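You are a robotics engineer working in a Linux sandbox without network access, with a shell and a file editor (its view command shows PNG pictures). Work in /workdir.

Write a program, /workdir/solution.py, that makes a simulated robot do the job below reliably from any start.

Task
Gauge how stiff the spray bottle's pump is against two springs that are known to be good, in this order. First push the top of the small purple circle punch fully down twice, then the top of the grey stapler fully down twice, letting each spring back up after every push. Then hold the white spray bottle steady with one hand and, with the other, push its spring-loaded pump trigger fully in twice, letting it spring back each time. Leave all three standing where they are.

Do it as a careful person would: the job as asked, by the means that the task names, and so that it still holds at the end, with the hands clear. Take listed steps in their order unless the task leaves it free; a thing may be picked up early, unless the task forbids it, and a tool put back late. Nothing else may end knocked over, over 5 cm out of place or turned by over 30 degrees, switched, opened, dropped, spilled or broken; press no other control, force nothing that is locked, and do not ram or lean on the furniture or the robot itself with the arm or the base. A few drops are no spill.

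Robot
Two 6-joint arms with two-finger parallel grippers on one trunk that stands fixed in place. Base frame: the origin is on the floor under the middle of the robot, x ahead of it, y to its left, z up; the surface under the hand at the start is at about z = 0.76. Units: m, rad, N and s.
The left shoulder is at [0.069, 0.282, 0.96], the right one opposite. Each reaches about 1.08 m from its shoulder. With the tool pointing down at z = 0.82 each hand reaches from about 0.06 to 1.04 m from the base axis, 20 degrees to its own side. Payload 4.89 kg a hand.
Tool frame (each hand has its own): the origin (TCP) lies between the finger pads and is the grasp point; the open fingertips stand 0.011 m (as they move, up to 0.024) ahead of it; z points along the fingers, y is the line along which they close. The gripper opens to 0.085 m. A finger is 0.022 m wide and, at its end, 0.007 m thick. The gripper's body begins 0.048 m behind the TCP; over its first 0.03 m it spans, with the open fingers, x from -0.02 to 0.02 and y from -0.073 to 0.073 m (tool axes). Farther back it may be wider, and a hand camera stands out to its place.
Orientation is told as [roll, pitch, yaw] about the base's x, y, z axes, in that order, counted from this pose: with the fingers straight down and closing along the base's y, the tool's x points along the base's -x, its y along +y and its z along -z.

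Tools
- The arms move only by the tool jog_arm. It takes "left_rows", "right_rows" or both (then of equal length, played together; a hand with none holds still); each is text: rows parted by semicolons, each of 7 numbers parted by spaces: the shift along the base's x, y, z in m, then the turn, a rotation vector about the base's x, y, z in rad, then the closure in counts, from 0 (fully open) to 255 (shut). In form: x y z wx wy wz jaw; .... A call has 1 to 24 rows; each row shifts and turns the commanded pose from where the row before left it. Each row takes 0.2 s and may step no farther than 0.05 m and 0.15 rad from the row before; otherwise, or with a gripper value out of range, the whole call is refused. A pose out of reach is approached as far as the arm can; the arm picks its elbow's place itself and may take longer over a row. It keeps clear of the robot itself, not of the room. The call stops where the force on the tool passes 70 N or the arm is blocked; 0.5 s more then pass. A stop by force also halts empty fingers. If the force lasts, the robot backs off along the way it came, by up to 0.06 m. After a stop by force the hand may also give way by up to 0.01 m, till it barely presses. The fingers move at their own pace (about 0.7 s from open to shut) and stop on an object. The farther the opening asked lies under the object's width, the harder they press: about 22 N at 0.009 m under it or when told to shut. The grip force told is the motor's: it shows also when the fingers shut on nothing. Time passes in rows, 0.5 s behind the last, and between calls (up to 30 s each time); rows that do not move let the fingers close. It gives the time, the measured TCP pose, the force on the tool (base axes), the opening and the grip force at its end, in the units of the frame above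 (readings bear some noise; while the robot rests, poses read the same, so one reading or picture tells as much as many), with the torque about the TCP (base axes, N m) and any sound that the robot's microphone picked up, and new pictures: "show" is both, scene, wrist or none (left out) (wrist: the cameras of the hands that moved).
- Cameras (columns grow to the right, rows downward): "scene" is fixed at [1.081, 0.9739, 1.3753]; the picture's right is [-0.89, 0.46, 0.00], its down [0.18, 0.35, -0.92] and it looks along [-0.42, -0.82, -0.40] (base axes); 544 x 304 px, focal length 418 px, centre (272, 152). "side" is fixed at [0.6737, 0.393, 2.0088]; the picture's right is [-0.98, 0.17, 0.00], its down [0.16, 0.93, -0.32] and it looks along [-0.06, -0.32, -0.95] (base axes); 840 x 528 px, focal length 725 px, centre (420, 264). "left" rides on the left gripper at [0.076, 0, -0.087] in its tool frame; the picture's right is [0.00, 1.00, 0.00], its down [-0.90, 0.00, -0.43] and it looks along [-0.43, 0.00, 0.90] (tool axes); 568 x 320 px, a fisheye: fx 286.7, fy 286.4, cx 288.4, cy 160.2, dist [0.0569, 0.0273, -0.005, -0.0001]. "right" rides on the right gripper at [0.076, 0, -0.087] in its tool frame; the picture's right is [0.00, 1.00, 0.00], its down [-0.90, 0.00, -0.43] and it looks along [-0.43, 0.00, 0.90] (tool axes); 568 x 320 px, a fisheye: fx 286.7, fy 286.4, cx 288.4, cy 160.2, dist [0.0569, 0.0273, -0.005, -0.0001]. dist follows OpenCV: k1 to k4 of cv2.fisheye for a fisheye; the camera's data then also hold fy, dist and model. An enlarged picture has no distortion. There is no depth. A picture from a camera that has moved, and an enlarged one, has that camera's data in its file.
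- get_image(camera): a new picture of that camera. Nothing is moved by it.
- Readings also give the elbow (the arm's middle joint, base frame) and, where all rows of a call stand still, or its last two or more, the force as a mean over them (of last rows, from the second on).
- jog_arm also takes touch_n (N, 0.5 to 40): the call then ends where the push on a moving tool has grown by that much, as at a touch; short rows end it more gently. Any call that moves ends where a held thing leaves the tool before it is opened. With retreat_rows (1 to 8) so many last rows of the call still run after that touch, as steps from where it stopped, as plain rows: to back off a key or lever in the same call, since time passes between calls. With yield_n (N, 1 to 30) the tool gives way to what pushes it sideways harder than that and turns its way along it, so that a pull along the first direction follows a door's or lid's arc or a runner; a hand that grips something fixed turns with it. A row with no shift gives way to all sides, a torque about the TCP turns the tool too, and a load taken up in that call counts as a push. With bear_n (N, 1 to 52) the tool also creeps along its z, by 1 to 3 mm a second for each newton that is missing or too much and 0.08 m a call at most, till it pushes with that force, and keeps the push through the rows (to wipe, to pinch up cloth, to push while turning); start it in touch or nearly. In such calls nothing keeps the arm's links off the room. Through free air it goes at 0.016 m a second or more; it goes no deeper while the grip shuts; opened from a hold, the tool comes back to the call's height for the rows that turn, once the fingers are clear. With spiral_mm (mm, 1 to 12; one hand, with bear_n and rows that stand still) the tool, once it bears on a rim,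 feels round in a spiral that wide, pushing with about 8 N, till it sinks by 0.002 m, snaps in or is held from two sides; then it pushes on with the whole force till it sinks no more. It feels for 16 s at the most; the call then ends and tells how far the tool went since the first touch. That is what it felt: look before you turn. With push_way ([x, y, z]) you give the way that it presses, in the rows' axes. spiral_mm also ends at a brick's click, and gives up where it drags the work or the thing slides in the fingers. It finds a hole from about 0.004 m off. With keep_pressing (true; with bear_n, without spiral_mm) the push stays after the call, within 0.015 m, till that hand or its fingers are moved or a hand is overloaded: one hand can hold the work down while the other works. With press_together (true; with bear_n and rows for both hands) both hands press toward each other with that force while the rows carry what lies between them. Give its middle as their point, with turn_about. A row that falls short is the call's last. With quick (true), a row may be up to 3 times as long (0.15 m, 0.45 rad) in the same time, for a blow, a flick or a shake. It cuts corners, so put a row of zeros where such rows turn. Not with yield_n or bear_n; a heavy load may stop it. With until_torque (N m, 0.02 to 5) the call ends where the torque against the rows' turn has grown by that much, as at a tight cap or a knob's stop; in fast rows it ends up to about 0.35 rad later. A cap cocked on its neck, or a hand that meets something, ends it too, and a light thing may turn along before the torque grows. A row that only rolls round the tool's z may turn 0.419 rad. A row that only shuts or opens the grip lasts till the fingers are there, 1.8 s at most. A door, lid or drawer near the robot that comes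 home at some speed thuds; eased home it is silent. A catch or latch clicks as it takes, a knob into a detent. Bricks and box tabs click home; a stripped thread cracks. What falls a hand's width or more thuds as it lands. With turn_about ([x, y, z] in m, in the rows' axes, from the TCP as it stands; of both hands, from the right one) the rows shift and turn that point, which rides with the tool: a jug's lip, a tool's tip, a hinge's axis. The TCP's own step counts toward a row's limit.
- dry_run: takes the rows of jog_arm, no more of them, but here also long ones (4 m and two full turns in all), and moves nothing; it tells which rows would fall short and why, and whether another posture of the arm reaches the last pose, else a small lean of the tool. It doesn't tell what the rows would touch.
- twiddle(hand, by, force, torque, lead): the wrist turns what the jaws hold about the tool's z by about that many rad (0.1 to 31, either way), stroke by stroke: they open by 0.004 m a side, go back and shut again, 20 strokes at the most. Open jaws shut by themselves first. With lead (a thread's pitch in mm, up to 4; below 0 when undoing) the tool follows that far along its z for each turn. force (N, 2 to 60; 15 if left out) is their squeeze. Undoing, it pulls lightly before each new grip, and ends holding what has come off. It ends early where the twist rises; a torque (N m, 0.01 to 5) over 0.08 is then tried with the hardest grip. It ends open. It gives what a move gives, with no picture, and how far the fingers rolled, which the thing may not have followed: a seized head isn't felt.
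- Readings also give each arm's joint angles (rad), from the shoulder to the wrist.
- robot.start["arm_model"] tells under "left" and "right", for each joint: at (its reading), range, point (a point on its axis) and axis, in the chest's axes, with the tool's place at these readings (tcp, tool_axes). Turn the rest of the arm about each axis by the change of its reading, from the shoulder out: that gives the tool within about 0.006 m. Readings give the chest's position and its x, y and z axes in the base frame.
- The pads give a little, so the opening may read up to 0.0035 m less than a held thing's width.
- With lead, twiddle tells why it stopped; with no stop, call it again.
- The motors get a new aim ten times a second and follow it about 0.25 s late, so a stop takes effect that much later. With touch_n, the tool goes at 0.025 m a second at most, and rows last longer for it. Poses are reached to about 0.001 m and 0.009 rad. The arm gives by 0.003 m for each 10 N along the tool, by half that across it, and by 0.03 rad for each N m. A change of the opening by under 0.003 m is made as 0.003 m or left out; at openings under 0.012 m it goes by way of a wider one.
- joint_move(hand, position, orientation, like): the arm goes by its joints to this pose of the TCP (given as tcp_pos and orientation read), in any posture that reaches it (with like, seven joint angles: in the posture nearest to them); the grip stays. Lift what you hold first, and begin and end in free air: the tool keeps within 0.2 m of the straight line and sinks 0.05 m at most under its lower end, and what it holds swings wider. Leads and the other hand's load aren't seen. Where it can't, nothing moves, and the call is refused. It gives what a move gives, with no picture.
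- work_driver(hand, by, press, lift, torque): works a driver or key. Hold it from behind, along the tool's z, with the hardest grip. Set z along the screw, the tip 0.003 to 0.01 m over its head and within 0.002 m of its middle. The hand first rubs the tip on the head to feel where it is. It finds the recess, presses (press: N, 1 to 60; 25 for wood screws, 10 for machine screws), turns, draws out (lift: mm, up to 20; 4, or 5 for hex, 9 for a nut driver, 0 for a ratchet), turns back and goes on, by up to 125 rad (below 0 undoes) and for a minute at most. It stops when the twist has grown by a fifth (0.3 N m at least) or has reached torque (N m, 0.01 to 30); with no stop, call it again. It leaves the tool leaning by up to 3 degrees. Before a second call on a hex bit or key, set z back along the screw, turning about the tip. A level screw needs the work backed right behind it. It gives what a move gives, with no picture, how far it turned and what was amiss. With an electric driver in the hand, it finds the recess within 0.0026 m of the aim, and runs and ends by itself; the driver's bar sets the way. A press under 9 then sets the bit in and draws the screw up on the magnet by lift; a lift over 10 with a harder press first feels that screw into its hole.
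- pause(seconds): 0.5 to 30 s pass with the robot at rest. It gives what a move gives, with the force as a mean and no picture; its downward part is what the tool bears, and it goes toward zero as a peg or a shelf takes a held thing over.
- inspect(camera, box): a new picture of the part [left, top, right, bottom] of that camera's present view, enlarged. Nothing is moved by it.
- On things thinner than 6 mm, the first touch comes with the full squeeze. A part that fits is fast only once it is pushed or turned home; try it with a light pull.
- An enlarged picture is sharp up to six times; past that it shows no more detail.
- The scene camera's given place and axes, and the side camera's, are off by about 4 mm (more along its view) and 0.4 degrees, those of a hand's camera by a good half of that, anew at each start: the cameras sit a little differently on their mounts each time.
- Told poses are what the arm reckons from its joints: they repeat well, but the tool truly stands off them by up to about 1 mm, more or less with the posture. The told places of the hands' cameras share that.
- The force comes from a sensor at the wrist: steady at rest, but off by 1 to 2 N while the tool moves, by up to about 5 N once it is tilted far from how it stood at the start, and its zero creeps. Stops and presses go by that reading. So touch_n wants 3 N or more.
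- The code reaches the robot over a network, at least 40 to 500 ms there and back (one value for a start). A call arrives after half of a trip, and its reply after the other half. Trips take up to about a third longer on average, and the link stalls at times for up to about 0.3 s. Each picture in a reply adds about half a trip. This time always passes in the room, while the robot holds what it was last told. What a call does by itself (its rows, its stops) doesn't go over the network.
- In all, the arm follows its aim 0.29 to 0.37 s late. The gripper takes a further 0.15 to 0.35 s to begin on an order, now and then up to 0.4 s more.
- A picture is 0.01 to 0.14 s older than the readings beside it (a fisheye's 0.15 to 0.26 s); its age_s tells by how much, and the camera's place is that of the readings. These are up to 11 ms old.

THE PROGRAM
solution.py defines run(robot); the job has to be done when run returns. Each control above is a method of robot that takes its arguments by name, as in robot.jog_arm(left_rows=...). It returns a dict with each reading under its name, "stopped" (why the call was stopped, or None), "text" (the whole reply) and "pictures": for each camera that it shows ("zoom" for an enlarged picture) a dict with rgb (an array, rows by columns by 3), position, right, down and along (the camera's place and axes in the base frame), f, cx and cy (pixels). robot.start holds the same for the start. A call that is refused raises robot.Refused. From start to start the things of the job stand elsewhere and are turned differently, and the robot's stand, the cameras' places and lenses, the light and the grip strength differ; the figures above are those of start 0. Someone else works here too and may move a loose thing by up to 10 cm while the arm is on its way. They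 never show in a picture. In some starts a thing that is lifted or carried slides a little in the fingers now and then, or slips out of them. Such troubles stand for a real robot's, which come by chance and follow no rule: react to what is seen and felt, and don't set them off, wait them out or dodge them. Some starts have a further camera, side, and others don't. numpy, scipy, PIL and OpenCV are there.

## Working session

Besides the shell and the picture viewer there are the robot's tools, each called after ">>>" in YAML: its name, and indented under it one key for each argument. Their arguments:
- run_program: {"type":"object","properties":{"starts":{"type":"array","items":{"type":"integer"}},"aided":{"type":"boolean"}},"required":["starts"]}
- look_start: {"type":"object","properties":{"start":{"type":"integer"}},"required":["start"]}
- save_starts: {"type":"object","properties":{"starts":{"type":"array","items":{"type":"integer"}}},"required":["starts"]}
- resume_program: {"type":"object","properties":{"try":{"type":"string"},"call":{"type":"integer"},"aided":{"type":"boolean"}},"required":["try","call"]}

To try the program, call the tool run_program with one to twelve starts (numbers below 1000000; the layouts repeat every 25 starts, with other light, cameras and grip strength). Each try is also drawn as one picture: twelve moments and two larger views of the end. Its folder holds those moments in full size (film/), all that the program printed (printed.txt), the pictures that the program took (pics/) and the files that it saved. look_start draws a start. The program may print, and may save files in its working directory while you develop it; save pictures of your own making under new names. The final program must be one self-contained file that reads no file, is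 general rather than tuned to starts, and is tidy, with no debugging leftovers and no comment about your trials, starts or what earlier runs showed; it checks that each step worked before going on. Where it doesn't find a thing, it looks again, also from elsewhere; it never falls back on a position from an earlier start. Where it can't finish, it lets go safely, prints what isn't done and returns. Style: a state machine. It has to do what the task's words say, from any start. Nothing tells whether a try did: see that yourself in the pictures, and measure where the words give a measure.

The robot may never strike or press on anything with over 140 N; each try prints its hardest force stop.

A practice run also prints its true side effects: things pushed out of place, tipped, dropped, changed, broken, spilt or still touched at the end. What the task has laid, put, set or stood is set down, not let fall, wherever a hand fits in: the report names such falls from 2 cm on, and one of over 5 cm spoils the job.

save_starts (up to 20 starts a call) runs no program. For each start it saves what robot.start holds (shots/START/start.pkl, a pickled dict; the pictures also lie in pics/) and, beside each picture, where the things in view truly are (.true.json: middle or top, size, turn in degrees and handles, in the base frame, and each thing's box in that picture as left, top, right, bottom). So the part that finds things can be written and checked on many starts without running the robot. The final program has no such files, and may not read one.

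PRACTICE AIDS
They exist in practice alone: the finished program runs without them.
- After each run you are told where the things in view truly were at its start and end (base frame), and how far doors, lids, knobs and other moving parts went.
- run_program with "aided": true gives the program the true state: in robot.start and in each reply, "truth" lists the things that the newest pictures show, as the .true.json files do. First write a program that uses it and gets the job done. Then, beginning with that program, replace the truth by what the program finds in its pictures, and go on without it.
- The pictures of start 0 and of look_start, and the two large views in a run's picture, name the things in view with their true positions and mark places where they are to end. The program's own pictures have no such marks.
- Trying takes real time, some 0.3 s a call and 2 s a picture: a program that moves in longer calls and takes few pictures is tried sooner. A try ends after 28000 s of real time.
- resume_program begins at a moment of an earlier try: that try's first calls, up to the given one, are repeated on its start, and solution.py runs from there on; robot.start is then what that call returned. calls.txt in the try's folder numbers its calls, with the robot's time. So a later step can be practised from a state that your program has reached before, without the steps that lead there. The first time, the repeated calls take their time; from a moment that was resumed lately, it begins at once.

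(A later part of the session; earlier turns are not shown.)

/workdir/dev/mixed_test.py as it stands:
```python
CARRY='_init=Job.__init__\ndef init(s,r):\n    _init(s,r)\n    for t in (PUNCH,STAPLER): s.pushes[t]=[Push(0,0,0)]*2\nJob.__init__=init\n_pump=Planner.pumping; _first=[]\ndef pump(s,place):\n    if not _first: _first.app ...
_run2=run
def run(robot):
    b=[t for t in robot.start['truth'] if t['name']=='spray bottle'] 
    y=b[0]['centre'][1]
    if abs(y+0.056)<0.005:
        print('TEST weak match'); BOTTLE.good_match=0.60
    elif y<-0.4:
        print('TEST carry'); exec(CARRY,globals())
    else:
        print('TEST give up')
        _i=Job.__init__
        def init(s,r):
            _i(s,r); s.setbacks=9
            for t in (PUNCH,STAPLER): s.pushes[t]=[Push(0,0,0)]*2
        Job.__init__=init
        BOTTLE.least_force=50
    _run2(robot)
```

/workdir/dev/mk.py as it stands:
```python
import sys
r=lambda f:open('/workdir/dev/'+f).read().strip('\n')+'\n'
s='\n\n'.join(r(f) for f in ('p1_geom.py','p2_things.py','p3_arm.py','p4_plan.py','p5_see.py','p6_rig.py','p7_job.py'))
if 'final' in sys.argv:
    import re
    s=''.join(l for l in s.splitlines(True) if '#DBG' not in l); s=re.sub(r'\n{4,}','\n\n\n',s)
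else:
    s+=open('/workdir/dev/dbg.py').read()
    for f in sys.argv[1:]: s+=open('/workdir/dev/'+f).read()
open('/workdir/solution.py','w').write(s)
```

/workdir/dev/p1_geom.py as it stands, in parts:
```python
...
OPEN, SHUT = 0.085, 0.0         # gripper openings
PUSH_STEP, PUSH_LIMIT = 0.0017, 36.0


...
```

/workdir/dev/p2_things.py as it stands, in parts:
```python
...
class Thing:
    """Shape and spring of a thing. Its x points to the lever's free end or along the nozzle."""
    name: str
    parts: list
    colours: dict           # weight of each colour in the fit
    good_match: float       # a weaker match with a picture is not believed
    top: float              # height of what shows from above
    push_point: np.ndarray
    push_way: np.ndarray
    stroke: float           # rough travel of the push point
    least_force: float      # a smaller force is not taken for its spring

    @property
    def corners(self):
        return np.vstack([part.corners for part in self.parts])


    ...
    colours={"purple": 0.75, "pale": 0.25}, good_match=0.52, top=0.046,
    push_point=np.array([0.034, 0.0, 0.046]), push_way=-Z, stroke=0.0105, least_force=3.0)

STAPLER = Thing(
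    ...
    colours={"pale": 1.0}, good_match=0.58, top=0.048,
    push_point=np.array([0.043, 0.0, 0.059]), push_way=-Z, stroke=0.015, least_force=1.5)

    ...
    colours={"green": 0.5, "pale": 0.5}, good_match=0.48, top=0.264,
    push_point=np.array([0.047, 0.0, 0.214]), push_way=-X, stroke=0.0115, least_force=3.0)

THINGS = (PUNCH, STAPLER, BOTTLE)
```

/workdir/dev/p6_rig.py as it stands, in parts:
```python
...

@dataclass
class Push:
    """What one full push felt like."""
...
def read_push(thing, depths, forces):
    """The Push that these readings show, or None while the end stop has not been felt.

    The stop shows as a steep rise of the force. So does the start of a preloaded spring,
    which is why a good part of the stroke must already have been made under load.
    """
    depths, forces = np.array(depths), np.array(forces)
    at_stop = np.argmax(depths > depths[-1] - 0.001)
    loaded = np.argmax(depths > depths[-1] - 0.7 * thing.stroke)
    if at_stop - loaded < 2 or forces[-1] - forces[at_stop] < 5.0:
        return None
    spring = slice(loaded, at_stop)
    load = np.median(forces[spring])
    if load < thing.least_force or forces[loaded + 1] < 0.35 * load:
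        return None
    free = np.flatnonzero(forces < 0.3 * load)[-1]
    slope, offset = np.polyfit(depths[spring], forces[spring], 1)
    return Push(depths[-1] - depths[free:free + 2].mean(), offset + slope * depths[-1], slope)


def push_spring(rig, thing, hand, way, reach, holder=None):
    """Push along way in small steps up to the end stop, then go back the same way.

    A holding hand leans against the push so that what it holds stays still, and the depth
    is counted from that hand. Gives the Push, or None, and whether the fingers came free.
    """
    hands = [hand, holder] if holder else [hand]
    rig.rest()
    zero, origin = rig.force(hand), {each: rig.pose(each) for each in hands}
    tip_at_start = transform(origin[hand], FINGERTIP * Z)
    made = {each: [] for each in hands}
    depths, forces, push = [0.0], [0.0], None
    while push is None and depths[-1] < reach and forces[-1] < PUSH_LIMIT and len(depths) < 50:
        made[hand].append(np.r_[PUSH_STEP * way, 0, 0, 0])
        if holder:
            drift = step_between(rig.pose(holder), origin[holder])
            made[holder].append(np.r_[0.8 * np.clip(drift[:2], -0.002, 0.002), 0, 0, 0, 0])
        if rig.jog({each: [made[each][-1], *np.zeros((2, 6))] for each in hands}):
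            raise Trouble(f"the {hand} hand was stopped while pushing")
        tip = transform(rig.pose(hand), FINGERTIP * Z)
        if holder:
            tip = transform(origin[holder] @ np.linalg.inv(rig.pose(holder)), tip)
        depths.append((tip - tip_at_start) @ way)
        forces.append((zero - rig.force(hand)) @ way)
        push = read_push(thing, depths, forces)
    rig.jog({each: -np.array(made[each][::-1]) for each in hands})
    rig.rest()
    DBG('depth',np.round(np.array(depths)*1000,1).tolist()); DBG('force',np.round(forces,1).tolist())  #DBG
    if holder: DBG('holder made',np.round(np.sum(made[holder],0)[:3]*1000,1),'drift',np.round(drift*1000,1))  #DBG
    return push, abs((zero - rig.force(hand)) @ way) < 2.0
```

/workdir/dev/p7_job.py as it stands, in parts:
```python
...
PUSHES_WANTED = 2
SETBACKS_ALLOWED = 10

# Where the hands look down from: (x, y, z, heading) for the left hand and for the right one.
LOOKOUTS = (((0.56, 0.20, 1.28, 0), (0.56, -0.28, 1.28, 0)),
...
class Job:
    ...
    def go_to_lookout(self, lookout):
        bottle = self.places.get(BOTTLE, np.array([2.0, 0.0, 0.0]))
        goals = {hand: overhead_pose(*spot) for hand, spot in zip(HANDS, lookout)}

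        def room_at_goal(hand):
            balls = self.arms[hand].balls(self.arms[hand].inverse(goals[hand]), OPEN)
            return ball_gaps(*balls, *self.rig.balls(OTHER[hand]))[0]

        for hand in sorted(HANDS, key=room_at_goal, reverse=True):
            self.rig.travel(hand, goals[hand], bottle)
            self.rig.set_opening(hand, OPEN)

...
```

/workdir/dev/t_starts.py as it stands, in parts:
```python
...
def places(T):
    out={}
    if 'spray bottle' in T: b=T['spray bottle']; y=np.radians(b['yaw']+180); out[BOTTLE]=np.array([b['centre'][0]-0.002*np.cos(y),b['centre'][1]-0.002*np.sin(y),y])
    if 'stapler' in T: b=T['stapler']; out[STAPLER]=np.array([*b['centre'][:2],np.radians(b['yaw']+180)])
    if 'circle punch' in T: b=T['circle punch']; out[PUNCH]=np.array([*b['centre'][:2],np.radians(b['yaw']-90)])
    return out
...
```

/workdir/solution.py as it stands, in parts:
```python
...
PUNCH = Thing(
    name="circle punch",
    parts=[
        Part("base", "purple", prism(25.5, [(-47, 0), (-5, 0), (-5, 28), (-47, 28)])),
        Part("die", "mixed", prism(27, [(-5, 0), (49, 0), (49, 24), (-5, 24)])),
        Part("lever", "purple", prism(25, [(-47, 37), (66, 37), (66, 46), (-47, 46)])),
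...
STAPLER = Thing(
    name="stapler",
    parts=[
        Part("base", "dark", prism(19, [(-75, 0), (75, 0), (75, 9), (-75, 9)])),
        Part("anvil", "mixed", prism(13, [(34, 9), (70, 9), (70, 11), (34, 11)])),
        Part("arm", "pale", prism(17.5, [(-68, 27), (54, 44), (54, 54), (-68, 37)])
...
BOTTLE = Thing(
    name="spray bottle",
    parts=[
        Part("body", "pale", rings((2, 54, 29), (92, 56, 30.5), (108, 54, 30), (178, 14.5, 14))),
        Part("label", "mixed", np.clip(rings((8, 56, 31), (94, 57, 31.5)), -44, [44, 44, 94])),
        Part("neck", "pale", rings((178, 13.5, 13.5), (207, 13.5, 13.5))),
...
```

View /workdir/runs/014_start343/film.png

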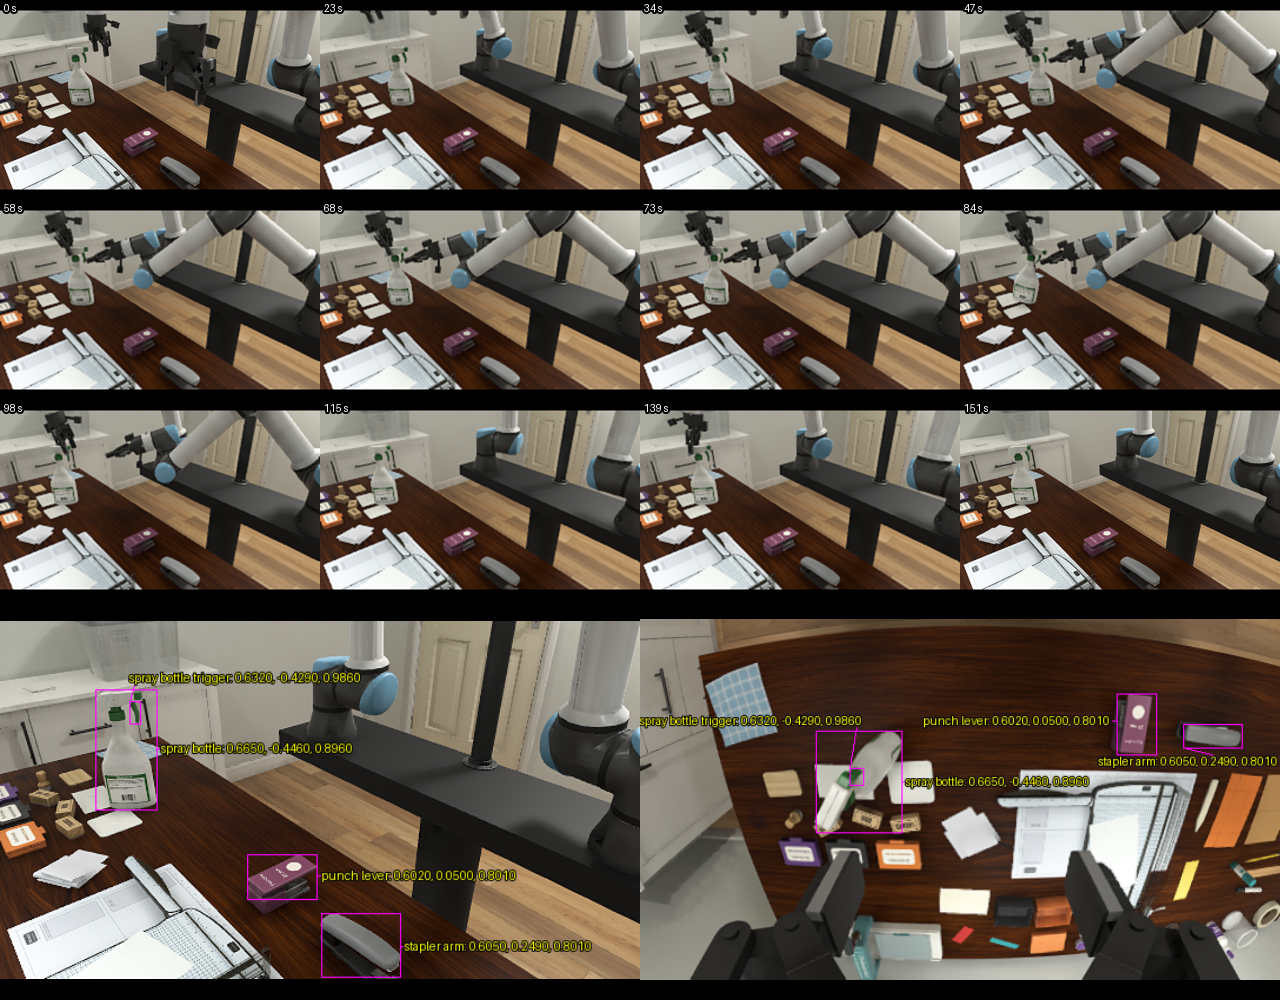

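```bash
cd /workdir/runs; python3 - <<'EOF'
import glob,re,numpy as np
rows=[]
for f in sorted(glob.glob('0*_start*/log.txt')):
    L=open(f).read().split('\n')
    g=[l for l in L if l.startswith('grip')]
    D=[eval(l[6:]) for l in L if l.startswith('depth')]; F=[eval(l[6:]) for l in L if l.startswith('force')]
    if not g or len(D)<2: continue
    out=[]
    for d,fo in list(zip(D,F))[-2:]:
        d,fo=np.array(d),np.array(fo)
        i=np.flatnonzero(fo<3)[-1]
        out.append('%4.1fmm %s|%s'%(d[-1]-d[i],' '.join('%4.1f'%x for x in fo[-5:]),' '.join('%4.1f'%x for x in d[-5:]-d[-1])))
    rows.append((float(g[-1].split()[2]),f[:3]+f[9:13].rstrip('/l'),out))
for r in sorted(rows): print(r[0],r[1],' || '.join(r[2]))
EOF
```

```text
20.2 011306 11.5mm 10.5 10.9 12.5 14.5 17.3|-2.0 -0.6  0.1  0.2  0.0 || 11.8mm 10.3 10.8 12.0 15.0 17.4|-2.7 -1.4  0.0 -0.1  0.0
20.8 011302 10.5mm 11.2 11.6 12.8 15.2 19.1|-1.6 -1.0  0.0  0.0  0.0 || 10.3mm 11.9 12.3 13.8 16.6 19.6|-1.9 -0.7  0.0  0.1  0.0
21.8 012320 12.5mm  9.7 10.6 12.6 15.5 17.6|-1.7 -0.5 -0.1 -0.1  0.0 || 12.6mm 10.5 10.8 12.6 15.3 18.9|-1.4 -0.4  0.1  0.2  0.0
21.9 011311 11.8mm  9.9 10.7 11.5 13.6 18.3|-2.0 -0.3  0.5  0.0  0.0 || 12.8mm 10.6 11.3 13.1 16.0 18.3|-2.8 -1.0 -0.4 -0.3  0.0
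21.9 012318 10.8mm 11.0 12.0 13.7 16.8 21.1|-2.4  0.1 -0.3 -0.3  0.0 || 11.1mm 11.5 12.5 13.1 15.5 20.4|-1.9 -0.1 -0.1 -0.1  0.0
22.4 011305 11.3mm  9.7  9.9 10.3 12.3 15.5|-3.5 -1.9 -0.9  0.3  0.0 || 11.7mm 10.2 11.1 11.8 14.8 16.9|-3.1 -1.9  0.0  0.2  0.0
22.7 014364 11.4mm 10.4 11.3 13.4 15.7 20.0|-2.0 -0.3  0.0  0.0  0.0 || 11.4mm 11.0 11.9 14.0 16.8 19.9|-2.2 -0.2 -0.1 -0.1  0.0
23.8 013339 11.3mm 10.8 12.8 14.7 16.9 20.4|-1.0  0.2  0.4  0.0  0.0 || 11.4mm 11.0 11.5 12.4 14.5 17.6|-3.2 -2.0  0.2  0.1  0.0
24.0 012315 12.7mm 10.6 11.2 13.0 15.0 17.8|-0.6 -0.3 -0.3  0.1  0.0 || 12.1mm 10.9 11.2 13.3 16.2 17.6|-1.7 -0.6 -0.3 -0.2  0.0
24.1 012317 12.7mm 10.0 10.7 12.5 14.8 18.3|-1.4  0.2 -0.1 -0.1  0.0 || 12.5mm 10.2 10.9 12.9 15.0 18.0|-2.2 -0.6  0.1  0.1  0.0
24.2 012314 11.3mm 11.1 11.6 13.6 15.6 18.1|-1.8 -0.4 -0.2  0.0  0.0 || 11.2mm 11.1 11.8 12.3 15.5 17.6|-2.9 -0.9  0.0  0.0  0.0
24.3 011313 11.4mm 10.1 10.9 11.6 14.7 16.8|-3.9 -2.4 -0.7 -0.2  0.0 || 10.8mm 11.3 11.9 12.7 14.4 17.7|-3.0 -1.7 -0.1 -0.1  0.0
25.3 011308 11.2mm 10.2 10.8 11.5 15.0 17.9|-2.7 -1.3 -0.1  0.1  0.0 || 11.6mm 10.6 10.9 11.8 14.0 16.9|-3.3 -2.2 -0.4  0.1  0.0
26.0 009200 11.6mm 10.4 10.8 12.8 15.5 18.6|-1.8 -1.0  0.3  0.2  0.0 || 11.1mm 10.3 10.9 12.6 14.7 18.7|-2.5 -0.5  0.1  0.0  0.0
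26.0 013341 11.3mm 10.2 10.6 11.5 14.6 16.7|-2.8 -1.3  0.3  0.3  0.0 || 11.1mm 10.7 11.4 12.0 15.2 17.6|-2.2 -0.7  0.3  0.2  0.0
26.1 012322 11.2mm 11.4 11.9 13.7 16.9 21.0|-1.9 -0.6  0.1 -0.1  0.0 || 11.1mm 11.4 12.0 12.4 14.5 17.8|-4.1 -2.4 -0.6  0.2  0.0
26.9 01015 11.2mm 10.3 10.8 13.1 16.2 19.4|-2.4 -1.1  0.1  0.0  0.0 || 10.8mm 10.8 11.5 12.4 15.0 18.9|-2.9 -1.2  0.5  0.2  0.0
29.7 012321 11.3mm 10.7 11.5 13.8 16.3 20.6|-1.3 -0.2  0.0 -0.1  0.0 || 11.9mm 11.0 11.3 11.2 13.2 16.7|-3.7 -2.5 -0.9 -0.2  0.0
30.0 009203 11.8mm  9.6 10.1 11.9 14.3 17.1|-2.3 -0.3 -0.1  0.0  0.0 || 11.8mm 10.3 11.0 13.3 16.0 19.2|-1.2  0.4  0.5  0.1  0.0
32.8 011312 11.5mm  9.5 10.3 10.3 12.8 15.3|-2.7 -0.7  0.5  0.5  0.0 || 13.3mm 10.4 11.0 12.6 15.0 17.9|-2.8 -1.1 -0.1  0.2  0.0
33.7 012324 11.5mm  9.6 10.2 10.7 12.5 17.8|-2.1 -0.1  0.4 -0.1  0.0 || 11.8mm  9.3  9.8 10.2 13.8 16.5|-3.5 -2.3 -0.5 -0.1  0.0
35.7 011304 10.4mm 11.6 12.6 14.2 16.3 18.2|-0.7  0.0  0.0 -0.1  0.0 || 10.0mm 12.5 12.7 13.5 16.1 18.3|-1.4  0.0 -0.1 -0.1  0.0
35.7 013347 11.4mm 10.9 11.5 11.8 15.5 18.5|-2.7 -1.3  0.0  0.0  0.0 || 11.3mm 11.0 11.8 11.9 14.7 17.1|-3.3 -1.9 -0.5  0.0  0.0
36.7 009210 11.8mm  9.9 11.1 12.3 15.3 18.2|-1.5  0.1  0.1  0.1  0.0 || 12.4mm 10.4 11.2 14.0 15.6 19.5|-2.6 -0.2 -0.1  0.2  0.0
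37.1 012323 10.9mm 10.6 11.2 13.5 16.8 20.4|-2.5 -1.0 -0.4  0.1  0.0 || 10.9mm 10.4 10.9 11.6 14.2 18.1|-3.6 -1.7 -0.5  0.0  0.0
37.7 012319 11.9mm 10.5 11.0 12.0 14.2 17.9|-2.0 -0.8  0.0  0.2  0.0 || 11.9mm 10.9 11.4 14.5 16.4 18.8|-1.6 -0.3 -0.1  0.1  0.0
39.6 013344  9.9mm 11.9 12.4 14.7 16.8 19.0|-1.1  0.2  0.0  0.0  0.0 ||  9.9mm 12.1 13.1 14.8 17.5 20.2|-1.8 -0.3  0.0  0.0  0.0
40.9 011309 11.4mm 11.1 10.8 11.7 14.3 17.2|-2.4 -1.5  0.0 -0.1  0.0 || 11.8mm 12.1 12.5 15.1 16.7 19.3|-1.4 -0.9  0.0  0.0  0.0
41.0 014340 12.3mm  9.5 10.4 11.6 13.9 17.9|-3.2 -1.7 -0.2 -0.1  0.0 || 12.6mm 11.1 12.0 14.5 16.3 22.2|-1.5 -0.1  0.4  0.1  0.0
41.3 012316 11.4mm 11.3 12.8 15.9 17.6 22.4|-1.2  0.2  0.1  0.1  0.0 || 11.6mm 11.4 11.7 12.8 15.1 18.7|-2.9 -1.4  0.1  0.0  0.0
43.3 011307 11.3mm  9.4 10.1 10.7 12.3 16.1|-3.5 -2.7 -1.0  0.0  0.0 || 11.2mm 12.6 12.2 14.1 17.0 21.2|-0.7  0.2  0.2  0.1  0.0
43.4 0104/lo 11.0mm 10.1 10.7 12.1 14.8 16.8|-2.1  0.0  0.4  0.2  0.0 || 11.3mm 11.4 12.0 12.9 15.2 17.8|-2.6 -0.8 -0.1 -0.1  0.0
43.9 009201 11.2mm 10.0 10.4 10.9 12.8 16.1|-3.3 -1.7 -0.6 -0.2  0.0 || 11.6mm 10.9 11.6 13.6 15.0 18.8|-2.3 -0.7  0.1  0.0  0.0
```

```bash
cd /workdir/runs; cat > ../dev/t_push.py <<'EOF'
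import glob,re,numpy as np,sys
src=open('/workdir/solution.py').read().split('import pickle')[0]
exec(src)
from collections import defaultdict
S=defaultdict(list)
for f in sorted(glob.glob('/workdir/runs/0*_start*/log.txt')):
    if '014_start343' in f: continue
    th=None
    for l in open(f):
        if l.startswith('STATE'): th={'push_punch':PUNCH,'push_stapler':STAPLER,'push_trigger':BOTTLE}.get(l.split()[1])
        if l.startswith('depth'): d=np.array(eval(l[6:]))/1000
        if l.startswith('force'):
            fo=np.array(eval(l[6:]))
            i=np.flatnonzero(fo<th.least_force)[-1]
            # worst rise within 1 mm before the stop, once past 70 % of the stroke
            rise=[fo[k]-fo[np.argmax(d>d[k]-0.001)] for k in range(len(d)) if d[k]<d[-1]-0.0012 and d[k]-d[i]>0.5*th.stroke]
            S[th.name].append((1000*(d[-1]-d[i]),fo[-1],fo[-2],max(rise+[0]),np.abs(fo[:3]).max(),len(d)))
for k,v in S.items():
    v=np.array(v); print(k,len(v)); print('  travel, last, before last, false rise, free noise, steps'); print('  min',v.min(0).round(1),'\n  med',np.median(v,0).round(1),'\n  max',v.max(0).round(1))
EOF
python3 ../dev/t_push.py
```

```text
circle punch 60
  travel, last, before last, false rise, free noise, steps
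  min [ 9.8 19.1 15.8  0.   0.1 17. ] 
  med [11.3 22.  18.6  0.9  0.4 18. ] 
  max [12.7 25.1 21.1  1.6  1.  19. ]
stapler 60
  travel, last, before last, false rise, free noise, steps
  min [12.4 10.4  6.2  0.   0.  17. ] 
  med [15.7 12.   8.   0.   0.2 18. ] 
  max [17.5 14.5 10.5  0.9  0.7 19. ]
spray bottle 66
  travel, last, before last, false rise, free noise, steps
  min [ 9.9 15.3 12.3  0.   0.1 17. ] 
  med [11.4 18.2 15.2  0.   0.3 20. ] 
  max [13.3 22.4 17.6  1.2  1.1 25. ]
```

```bash
cd /workdir/dev; rm -rf ../dev_bak2; mkdir ../dev_bak2; cp p*.py ../dev_bak2/; python3 - <<'EOF'
def sub(f,a,b):
    s=open(f).read(); assert s.count(a)==1,(f,a,s.count(a)); open(f,'w').write(s.replace(a,b))
sub('p1_geom.py','PUSH_STEP, PUSH_LIMIT = 0.0017, 36.0\n','')
sub('p2_things.py','''    least_force: float      # a smaller force is not taken for its spring
''','''    least_force: float      # a smaller force is not taken for its spring
    most_force: float       # no push goes on past this force
''')
sub('p2_things.py','''push_way=-Z, stroke=0.0105, least_force=3.0)''','''push_way=-Z,
    stroke=0.0105, least_force=3.0, most_force=28.0)''')
sub('p2_things.py','''push_way=-Z, stroke=0.015, least_force=1.5)''','''push_way=-Z,
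    stroke=0.015, least_force=1.5, most_force=18.0)''')
sub('p2_things.py','''push_way=-X, stroke=0.0115, least_force=3.0)''','''push_way=-X,
    stroke=0.0115, least_force=3.0, most_force=20.0)''')
sub('p6_rig.py','''@dataclass
class Push:''','''PUSH_STEP = 0.0017
STOP_RISE = 4.0                 # so much more force within a millimetre marks an end stop


@dataclass
class Push:''')
sub('p6_rig.py','forces[at_stop] < 5.0:','forces[at_stop] < STOP_RISE:')
sub('p6_rig.py','''def push_spring(''','''def overdone(thing, depths, forces):
    """Whether a push has gone so hard or so far that more of it would shift the whole thing."""
    free = np.flatnonzero(np.array(forces) < thing.least_force)[-1]
    return forces[-1] > thing.most_force or depths[-1] - depths[free] > 1.4 * thing.stroke


def push_spring(''')
sub('p6_rig.py','''    while push is None and depths[-1] < reach and forces[-1] < PUSH_LIMIT and len(depths) < 50:
''','''    for _ in range(50):
''')
sub('p6_rig.py','''    depths, forces, push = [0.0], [0.0], None
''','''    depths, forces = [0.0], [0.0]
''')
sub('p6_rig.py','''        push = read_push(thing, depths, forces)
''','''        push = read_push(thing, depths, forces)
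        if push or depths[-1] > reach or overdone(thing, depths, forces):
            break
''')
sub('mixed_test.py','BOTTLE.least_force=50','globals()["STOP_RISE"]=50')
sub('mixed_test.py','s.setbacks=9','s.setbacks=8')
sub('mixed_test.py','BOTTLE.good_match=0.60','BOTTLE.good_match=0.655')
EOF
python3 mk.py mixed_test.py; cat >> t_push.py <<'EOF'
# replay: the new rule must fire, and not before the stop
bad=0;n=0;early=[]
for f in sorted(glob.glob('/workdir/runs/0*_start*/log.txt')):
    if '014_start343' in f: continue
    for l in open(f):
        if l.startswith('STATE'): th={'push_punch':PUNCH,'push_stapler':STAPLER,'push_trigger':BOTTLE}.get(l.split()[1])
        if l.startswith('depth'): d=np.array(eval(l[6:]))/1000
        if l.startswith('force'):
            fo=np.array(eval(l[6:])); n+=1
            for k in range(2,len(d)+1):
                p=read_push(th,d[:k],fo[:k])
                if p or overdone(th,d[:k],fo[:k]): break
            if not p: bad+=1; print('miss',f,th.name)
            early.append(1000*(d[-1]-d[k-1]))
print(n,bad,'stops short of the old end by at most %.1f mm'%max(early))
EOF
python3 t_push.py | tail -3
```

```text
  max [13.3 22.4 17.6  1.2  1.1 25. ]
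miss /workdir/runs/011_start307/log.txt spray bottle
186 1 stops short of the old end by at most 0.3 mm
```

>>> run_program:
  starts: [343,364]
  aided: true

```text
start 343: the program ran to its end; ended at 271 s after 142 calls; force stops 0; side effects: none; picture: runs/015_start343/film.png
truly, at the start (base frame, m): punch lever middle [0.602, 0.05, 0.801], turned to -0.0 degrees (shut 0.0, open 8.0); stapler arm middle [0.605, 0.249, 0.801], turned to -0.0 degrees (shut 0.0, open 9.0); spray bottle middle [0.612, -0.386, 0.895], turned -41.0 degrees; spray bottle trigger middle [0.584, -0.362, 0.985], turned to -0.0 degrees (shut 0.0, open 20.0); stapler middle [0.605, 0.25, 0.776], turned -90.0 degrees; pulpboard coaster middle [0.735, -0.39, 0.761], turned -88.0 degrees; bone folder middle [0.793, 0.322, 0.763], turned -4.0 degrees; circle punch middle [0.605, 0.05, 0.775], turned -90.0 degrees; rubber stamp middle [0.822, -0.405, 0.773], turned -81.0 degrees; swing-out ruler middle [0.769, -0.112, 0.773], turned to 0.0 degrees (shut 88.0, open 0.0); clear guide rail middle [0.917, 0.199, 0.813], turned to 91.0 degrees (shut 0.0, open 92.0); orange box blank middle [0.815, 0.435, 0.76], its own corners [[0.71, 0.501, 0.761], [0.704, 0.38, 0.761], [0.92, 0.369, 0.761], [0.926, 0.49, 0.761]], 100% lying open; note card middle [0.732, -0.535, 0.76], its own corners [[0.697, -0.47, 0.76], [0.691, -0.596, 0.76], [0.767, -0.6, 0.76], [0.773, -0.474, 0.76]], 100% lying open; rubber stamp middle [0.807, -0.488, 0.773], turned -111.0 degrees; paper offcut middle [0.855, -0.271, 0.76], its own corners [[0.791, -0.266, 0.76], [0.829, -0.33, 0.76], [0.919, -0.276, 0.76], [0.881, -0.212, 0.76]], 100% lying open; folded scrap paper middle [0.864, -0.262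, 0.763], its own corners [[0.804, -0.239, 0.76], [0.856, -0.325, 0.76], [0.856, -0.324, 0.761], [0.805, -0.239, 0.761]], 51% lying open
truly, at the end (base frame, m): punch lever middle [0.602, 0.05, 0.801], turned to -0.0 degrees (shut 0.0, open 8.0); stapler arm middle [0.605, 0.249, 0.801], turned to -0.0 degrees (shut 0.0, open 9.0); spray bottle middle [0.614, -0.39, 0.895], turned -41.0 degrees; spray bottle trigger middle [0.586, -0.365, 0.985], turned to -0.0 degrees (shut 0.0, open 20.0)
truly, parts that move: punch lever turns from 0 (shut) to 8 (open) degrees: -0 at the start, -0 to -0 on the way, -0 at the end; stapler arm turns from 0 (shut) to 9 (open) degrees: -0 at the start, -0 to -0 on the way, -0 at the end; spray bottle trigger turns from 0 (shut) to 20 (open) degrees: -0 at the start, -0 to 20 on the way, -0 at the end; swing-out ruler turns from 88 (shut) to 0 (open) degrees: 0 at the start, 0 to 0 on the way, 0 at the end; clear guide rail turns from 0 (shut) to 92 (open) degrees: 91 at the start, 91 to 91 on the way, 91 at the end; orange ink pad lid turns from 0 (shut) to 150 (open) degrees: -0 at the start, -0 to -0 on the way, -0 at the end; punch ram slides from 0 (shut) to 11 (open) mm: -0 at the start, -0 to -0 on the way, -0 at the end
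TEST give up
push_trigger: the spray bottle did not give and stop as a spring does
push_trigger: the spray bottle did not give and stop as a spring does
push_trigger: the spray bottle did not give and stop as a spring does
circle punch: 2 full pushes of 0 mm, 0.0 N when fully in, 0.00 N/mm
stapler: 2 full pushes of 0 mm, 0.0 N when fully in, 0.00 N/mm
Not done: 2 of the spray bottle's pushes.
Not done: the last check that all three things stand upright.

start 364: the program ran to its end; ended at 325 s after 181 calls; force stops 0; side effects: none; picture: runs/015_start364/film.png
truly, at the start (base frame, m): punch lever middle [0.702, 0.05, 0.801], turned to -0.0 degrees (shut 0.0, open 8.0); stapler arm middle [0.705, 0.248, 0.801], turned to -0.0 degrees (shut 0.0, open 9.0); spray bottle middle [0.726, -0.056, 0.895], turned 114.0 degrees; spray bottle trigger middle [0.741, -0.09, 0.985], turned to -0.0 degrees (shut 0.0, open 20.0); swing-out ruler middle [0.869, -0.112, 0.773], turned to 0.0 degrees (shut 88.0, open 0.0); circle punch middle [0.705, 0.05, 0.775], turned -90.0 degrees; pulpboard coaster middle [0.835, -0.39, 0.761], turned -88.0 degrees; stapler middle [0.705, 0.25, 0.776], turned -90.0 degrees; paper offcut middle [0.955, -0.271, 0.76], its own corners [[0.891, -0.266, 0.76], [0.929, -0.33, 0.76], [1.019, -0.276, 0.76], [0.981, -0.212, 0.76]], 100% lying open; folded paper slip middle [0.967, -0.251, 0.769], its own corners [[0.924, -0.232, 0.762], [0.959, -0.298, 0.762], [0.961, -0.297, 0.763], [0.926, -0.231, 0.763]], 52% lying open; folded scrap paper middle [0.963, -0.262, 0.763], its own corners [[0.904, -0.239, 0.76], [0.956, -0.325, 0.76], [0.956, -0.325, 0.761], [0.905, -0.239, 0.761]], 51% lying open; rubber stamp middle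 [0.922, -0.405, 0.773], turned -81.0 degrees
truly, at the end (base frame, m): punch lever middle [0.703, 0.05, 0.801], turned to -0.0 degrees (shut 0.0, open 8.0); stapler arm middle [0.705, 0.247, 0.801], turned to -0.0 degrees (shut 0.0, open 9.0); spray bottle middle [0.725, -0.056, 0.895], turned 114.0 degrees; spray bottle trigger middle [0.74, -0.089, 0.985], turned to -0.0 degrees (shut 0.0, open 20.0)
truly, parts that move: punch lever turns from 0 (shut) to 8 (open) degrees: -0 at the start, -0 to 8.5 on the way, -0 at the end; stapler arm turns from 0 (shut) to 9 (open) degrees: -0 at the start, -0 to 9 on the way, -0 at the end; spray bottle trigger turns from 0 (shut) to 20 (open) degrees: -0 at the start, -0 to 20 on the way, -0 at the end; swing-out ruler turns from 88 (shut) to 0 (open) degrees: 0 at the start, 0 to 0 on the way, 0 at the end; clear guide rail turns from 0 (shut) to 92 (open) degrees: 91 at the start, 91 to 91 on the way, 91 at the end; punch ram slides from 0 (shut) to 11 (open) mm: -0 at the start, -0 to -0 on the way, -0 at the end; orange ink pad lid turns from 0 (shut) to 150 (open) degrees: -0 at the start, -0 to -0 on the way, -0 at the end
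TEST weak match
circle punch: 2 full pushes of 12 mm, 14.0 N when fully in, 0.83 N/mm
stapler: 2 full pushes of 16 mm, 5.3 N when fully in, 0.24 N/mm
spray bottle: 2 full pushes of 11 mm, 12.1 N when fully in, 0.31 N/mm
```

```bash
cd /workdir/dev; grep -E "^(depth|force)" ../runs/011_start307/log.txt | tail -4 | head -2; grep -E "STATE|spray" ../runs/015_start364/log.txt | head -8
python3 - <<'EOF'
def sub(f,a,b):
    s=open(f).read(); assert s.count(a)==1,(f,a,s.count(a)); open(f,'w').write(s.replace(a,b))
sub('p7_job.py','''SETBACKS_ALLOWED = 10
''','''SETBACKS_ALLOWED = 10
OUT_OF_REACH = np.array([2.0, 0.0, 0.0])        # for planning paths before the bottle is seen
''')
sub('p7_job.py','self.places.get(BOTTLE, np.array([2.0, 0.0, 0.0]))','self.places.get(BOTTLE, OUT_OF_REACH)')
EOF
python3 mk.py final; cd /workdir; wc -l solution.py; grep -nE "DBG|SEEN\(|LOG|pickle|truth|open\(|TEST|trial|start [0-9]" solution.py; awk 'length>100' solution.py
python3 - <<'EOF'
import ast,collections
src=open('/workdir/solution.py').read(); t=ast.parse(src)
loads=collections.Counter(); defs={}
for n in ast.walk(t):
    if isinstance(n,ast.Name):
        if isinstance(n.ctx,ast.Load): loads[n.id]+=1
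        else: defs.setdefault(n.id,n.lineno)
    elif isinstance(n,ast.Attribute):
        if isinstance(n.ctx,ast.Load): loads[n.attr]+=1
        else: defs.setdefault(n.attr,n.lineno)
    elif isinstance(n,(ast.FunctionDef,ast.ClassDef)): defs.setdefault(n.name,n.lineno)
    elif isinstance(n,ast.alias): defs.setdefault(n.asname or n.name,0)
print('never read:',[(k,v) for k,v in defs.items() if not loads[k]])
for f in ast.walk(t):
    if isinstance(f,ast.FunctionDef):
        st={n.id for n in ast.walk(f) if isinstance(n,ast.Name) and isinstance(n.ctx,ast.Store)}|{a.arg for a in f.args.args}
        ld={n.id for n in ast.walk(f) if isinstance(n,ast.Name) and isinstance(n.ctx,ast.Load)}
        u=st-ld-{'_','self'}
        if u: print(f.name,'unused locals',u)
EOF
grep -n "#" solution.py | grep -v "^.*# -----" | cut -c1-150; sed -n '/^PUSH_STEP/,/^# ---.*the job/p' solution.py
```

```text
depth [0.0, 2.0, 3.5, 5.0, 6.3, 8.4, 9.8, 11.9, 12.9, 13.9, 13.9, 15.3, 17.0, 18.1, 19.8, 21.7, 22.5, 24.2, 25.2, 25.2]
force [0.0, 0.3, 0.3, 0.4, -0.0, 0.3, 0.1, 0.5, -0.0, 2.4, 4.8, 6.3, 7.5, 7.7, 8.7, 9.4, 10.1, 10.7, 12.3, 16.1]
STATE lift_hands 0.0
STATE survey 3.2
SEE 1 find spray bottle None 
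SEE 2 find spray bottle 0.7229 -0.0529 -65.2 0.66/1.00 0.62/0.72 rank 0.58
STATE choose_step 19.8
STATE push_punch 19.8
SEE 3 again spray bottle None 
SEE 4 again spray bottle None 
1225 solution.py
never read: [('__init__', 83), ('_', 894), ('score', 701)]
likely_places unused locals {'score'}
21:CLUTTER_Z = TABLE_Z + 0.10      # the low things on the table all stay under this height
25:OPEN, SHUT = 0.085, 0.0         # gripper openings
118:    colours: dict           # weight of each colour in the fit
119:    good_match: float       # a weaker match with a picture is not believed
120:    top: float              # height of what shows from above
123:    stroke: float           # rough travel of the push point
124:    least_force: float      # a smaller force is not taken for its spring
125:    most_force: float       # no push goes on past this force
180:FINGERTIP = 0.024               # how far the shut fingertips stand ahead of the TCP
203:    UPPER_ARM = slice(0, 10)    # index ranges in the result of balls()
220:        limits[2, 0] = 0.15                         # not quite stretched
221:        limits[4] = 0.28, np.pi - 0.28              # clear of the wrist's singular poses
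306:    floor = floor + 0.7 * np.maximum(centres[..., 0] - 0.95, 0)     # taller things at the back
345:        nodes[:, 1] -= spread * 0.8                 # favour a raised arm
400:        cost = (lean / 20) ** 2 + 0.15 * touch[1, 1] ** 2   # best with the fingertips crosswise
496:        way = places[PUNCH][:2] - start[:2]         # the strip up to the punch is free
512:TABLE_AREA = ((0.30, -0.72), (0.92, 0.60))      # opposite corners of the table within reach
514:# Stages of a fit: width of the edges, steps tried to each side, and the sizes of those steps.
598:    inside = ndimage.binary_opening(colours == colour).astype(float)     # no slivers
632:            share *= min((weights > 0.03).sum() * (blur / 0.02) ** 2, 1)    # specks count less
637:            weights = weights[edge] * np.where(np.abs(points[:, 0]) > 0.055, 4, 1)  # ends tell most
731:            rank = total / (weights.sum() + 0.2)        # two views count for more than one
845:STOP_RISE = 4.0                 # so much more force within a millimetre marks an end stop
918:OUT_OF_REACH = np.array([2.0, 0.0, 0.0])        # for planning paths before the bottle is seen
920:# Where the hands look down from: (x, y, z, heading) for the left hand and for the right one.
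924:# Where an idle hand waits, from near to far; the left hand's places are mirrored.
939:        self.places = {}                                # thing: (x, y, yaw)
941:        self.way_out = {hand: [] for hand in HANDS}     # poses that a hand came in by
944:        self.bottle_home = None                         # set while the bottle stands elsewhere
962:    # States
1046:    # Looking
1099:    # Moving in and out
1145:    # Working
1177:        # The jaws have centred and squared the head, so they now tell where it is sideways.
PUSH_STEP = 0.0017
STOP_RISE = 4.0                 # so much more force within a millimetre marks an end stop


@dataclass
class Push:
    """What one full push felt like."""
    travel: float
    end_force: float
    stiffness: float


def read_push(thing, depths, forces):
    """The Push that these readings show, or None while the end stop has not been felt.

    The stop shows as a steep rise of the force. So does the start of a preloaded spring,
    which is why a good part of the stroke must already have been made under load.
    """
    depths, forces = np.array(depths), np.array(forces)
    at_stop = np.argmax(depths > depths[-1] - 0.001)
    loaded = np.argmax(depths > depths[-1] - 0.7 * thing.stroke)
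    if at_stop - loaded < 2 or forces[-1] - forces[at_stop] < STOP_RISE:
        return None
    spring = slice(loaded, at_stop)
    load = np.median(forces[spring])
    if load < thing.least_force or forces[loaded + 1] < 0.35 * load:
        return None
    free = np.flatnonzero(forces < 0.3 * load)[-1]
    slope, offset = np.polyfit(depths[spring], forces[spring], 1)
    return Push(depths[-1] - depths[free:free + 2].mean(), offset + slope * depths[-1], slope)


def overdone(thing, depths, forces):
    """Whether a push has gone so hard or so far that more of it would shift the whole thing."""
    free = np.flatnonzero(np.array(forces) < thing.least_force)[-1]
    return forces[-1] > thing.most_force or depths[-1] - depths[free] > 1.4 * thing.stroke


def push_spring(rig, thing, hand, way, reach, holder=None):
    """Push along way in small steps up to the end stop, then go back the same way.

    A holding hand leans against the push so that what it holds stays still, and the depth
    is counted from that hand. Gives the Push, or None, and whether the fingers came free.
    """
    hands = [hand, holder] if holder else [hand]
    rig.rest()
    zero, origin = rig.force(hand), {each: rig.pose(each) for each in hands}
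    tip_at_start = transform(origin[hand], FINGERTIP * Z)
    made = {each: [] for each in hands}
    depths, forces = [0.0], [0.0]
    for _ in range(50):
        made[hand].append(np.r_[PUSH_STEP * way, 0, 0, 0])
        if holder:
            drift = step_between(rig.pose(holder), origin[holder])
            made[holder].append(np.r_[0.8 * np.clip(drift[:2], -0.002, 0.002), 0, 0, 0, 0])
        if rig.jog({each: [made[each][-1], *np.zeros((2, 6))] for each in hands}):
            raise Trouble(f"the {hand} hand was stopped while pushing")
        tip = transform(rig.pose(hand), FINGERTIP * Z)
        if holder:
            tip = transform(origin[holder] @ np.linalg.inv(rig.pose(holder)), tip)
        depths.append((tip - tip_at_start) @ way)
        forces.append((zero - rig.force(hand)) @ way)
        push = read_push(thing, depths, forces)
        if push or depths[-1] > reach or overdone(thing, depths, forces):
            break
    rig.jog({each: -np.array(made[each][::-1]) for each in hands})
    rig.rest()
    return push, abs((zero - rig.force(hand)) @ way) < 2.0


# ---------------------------------------------------------------------------- the job
```

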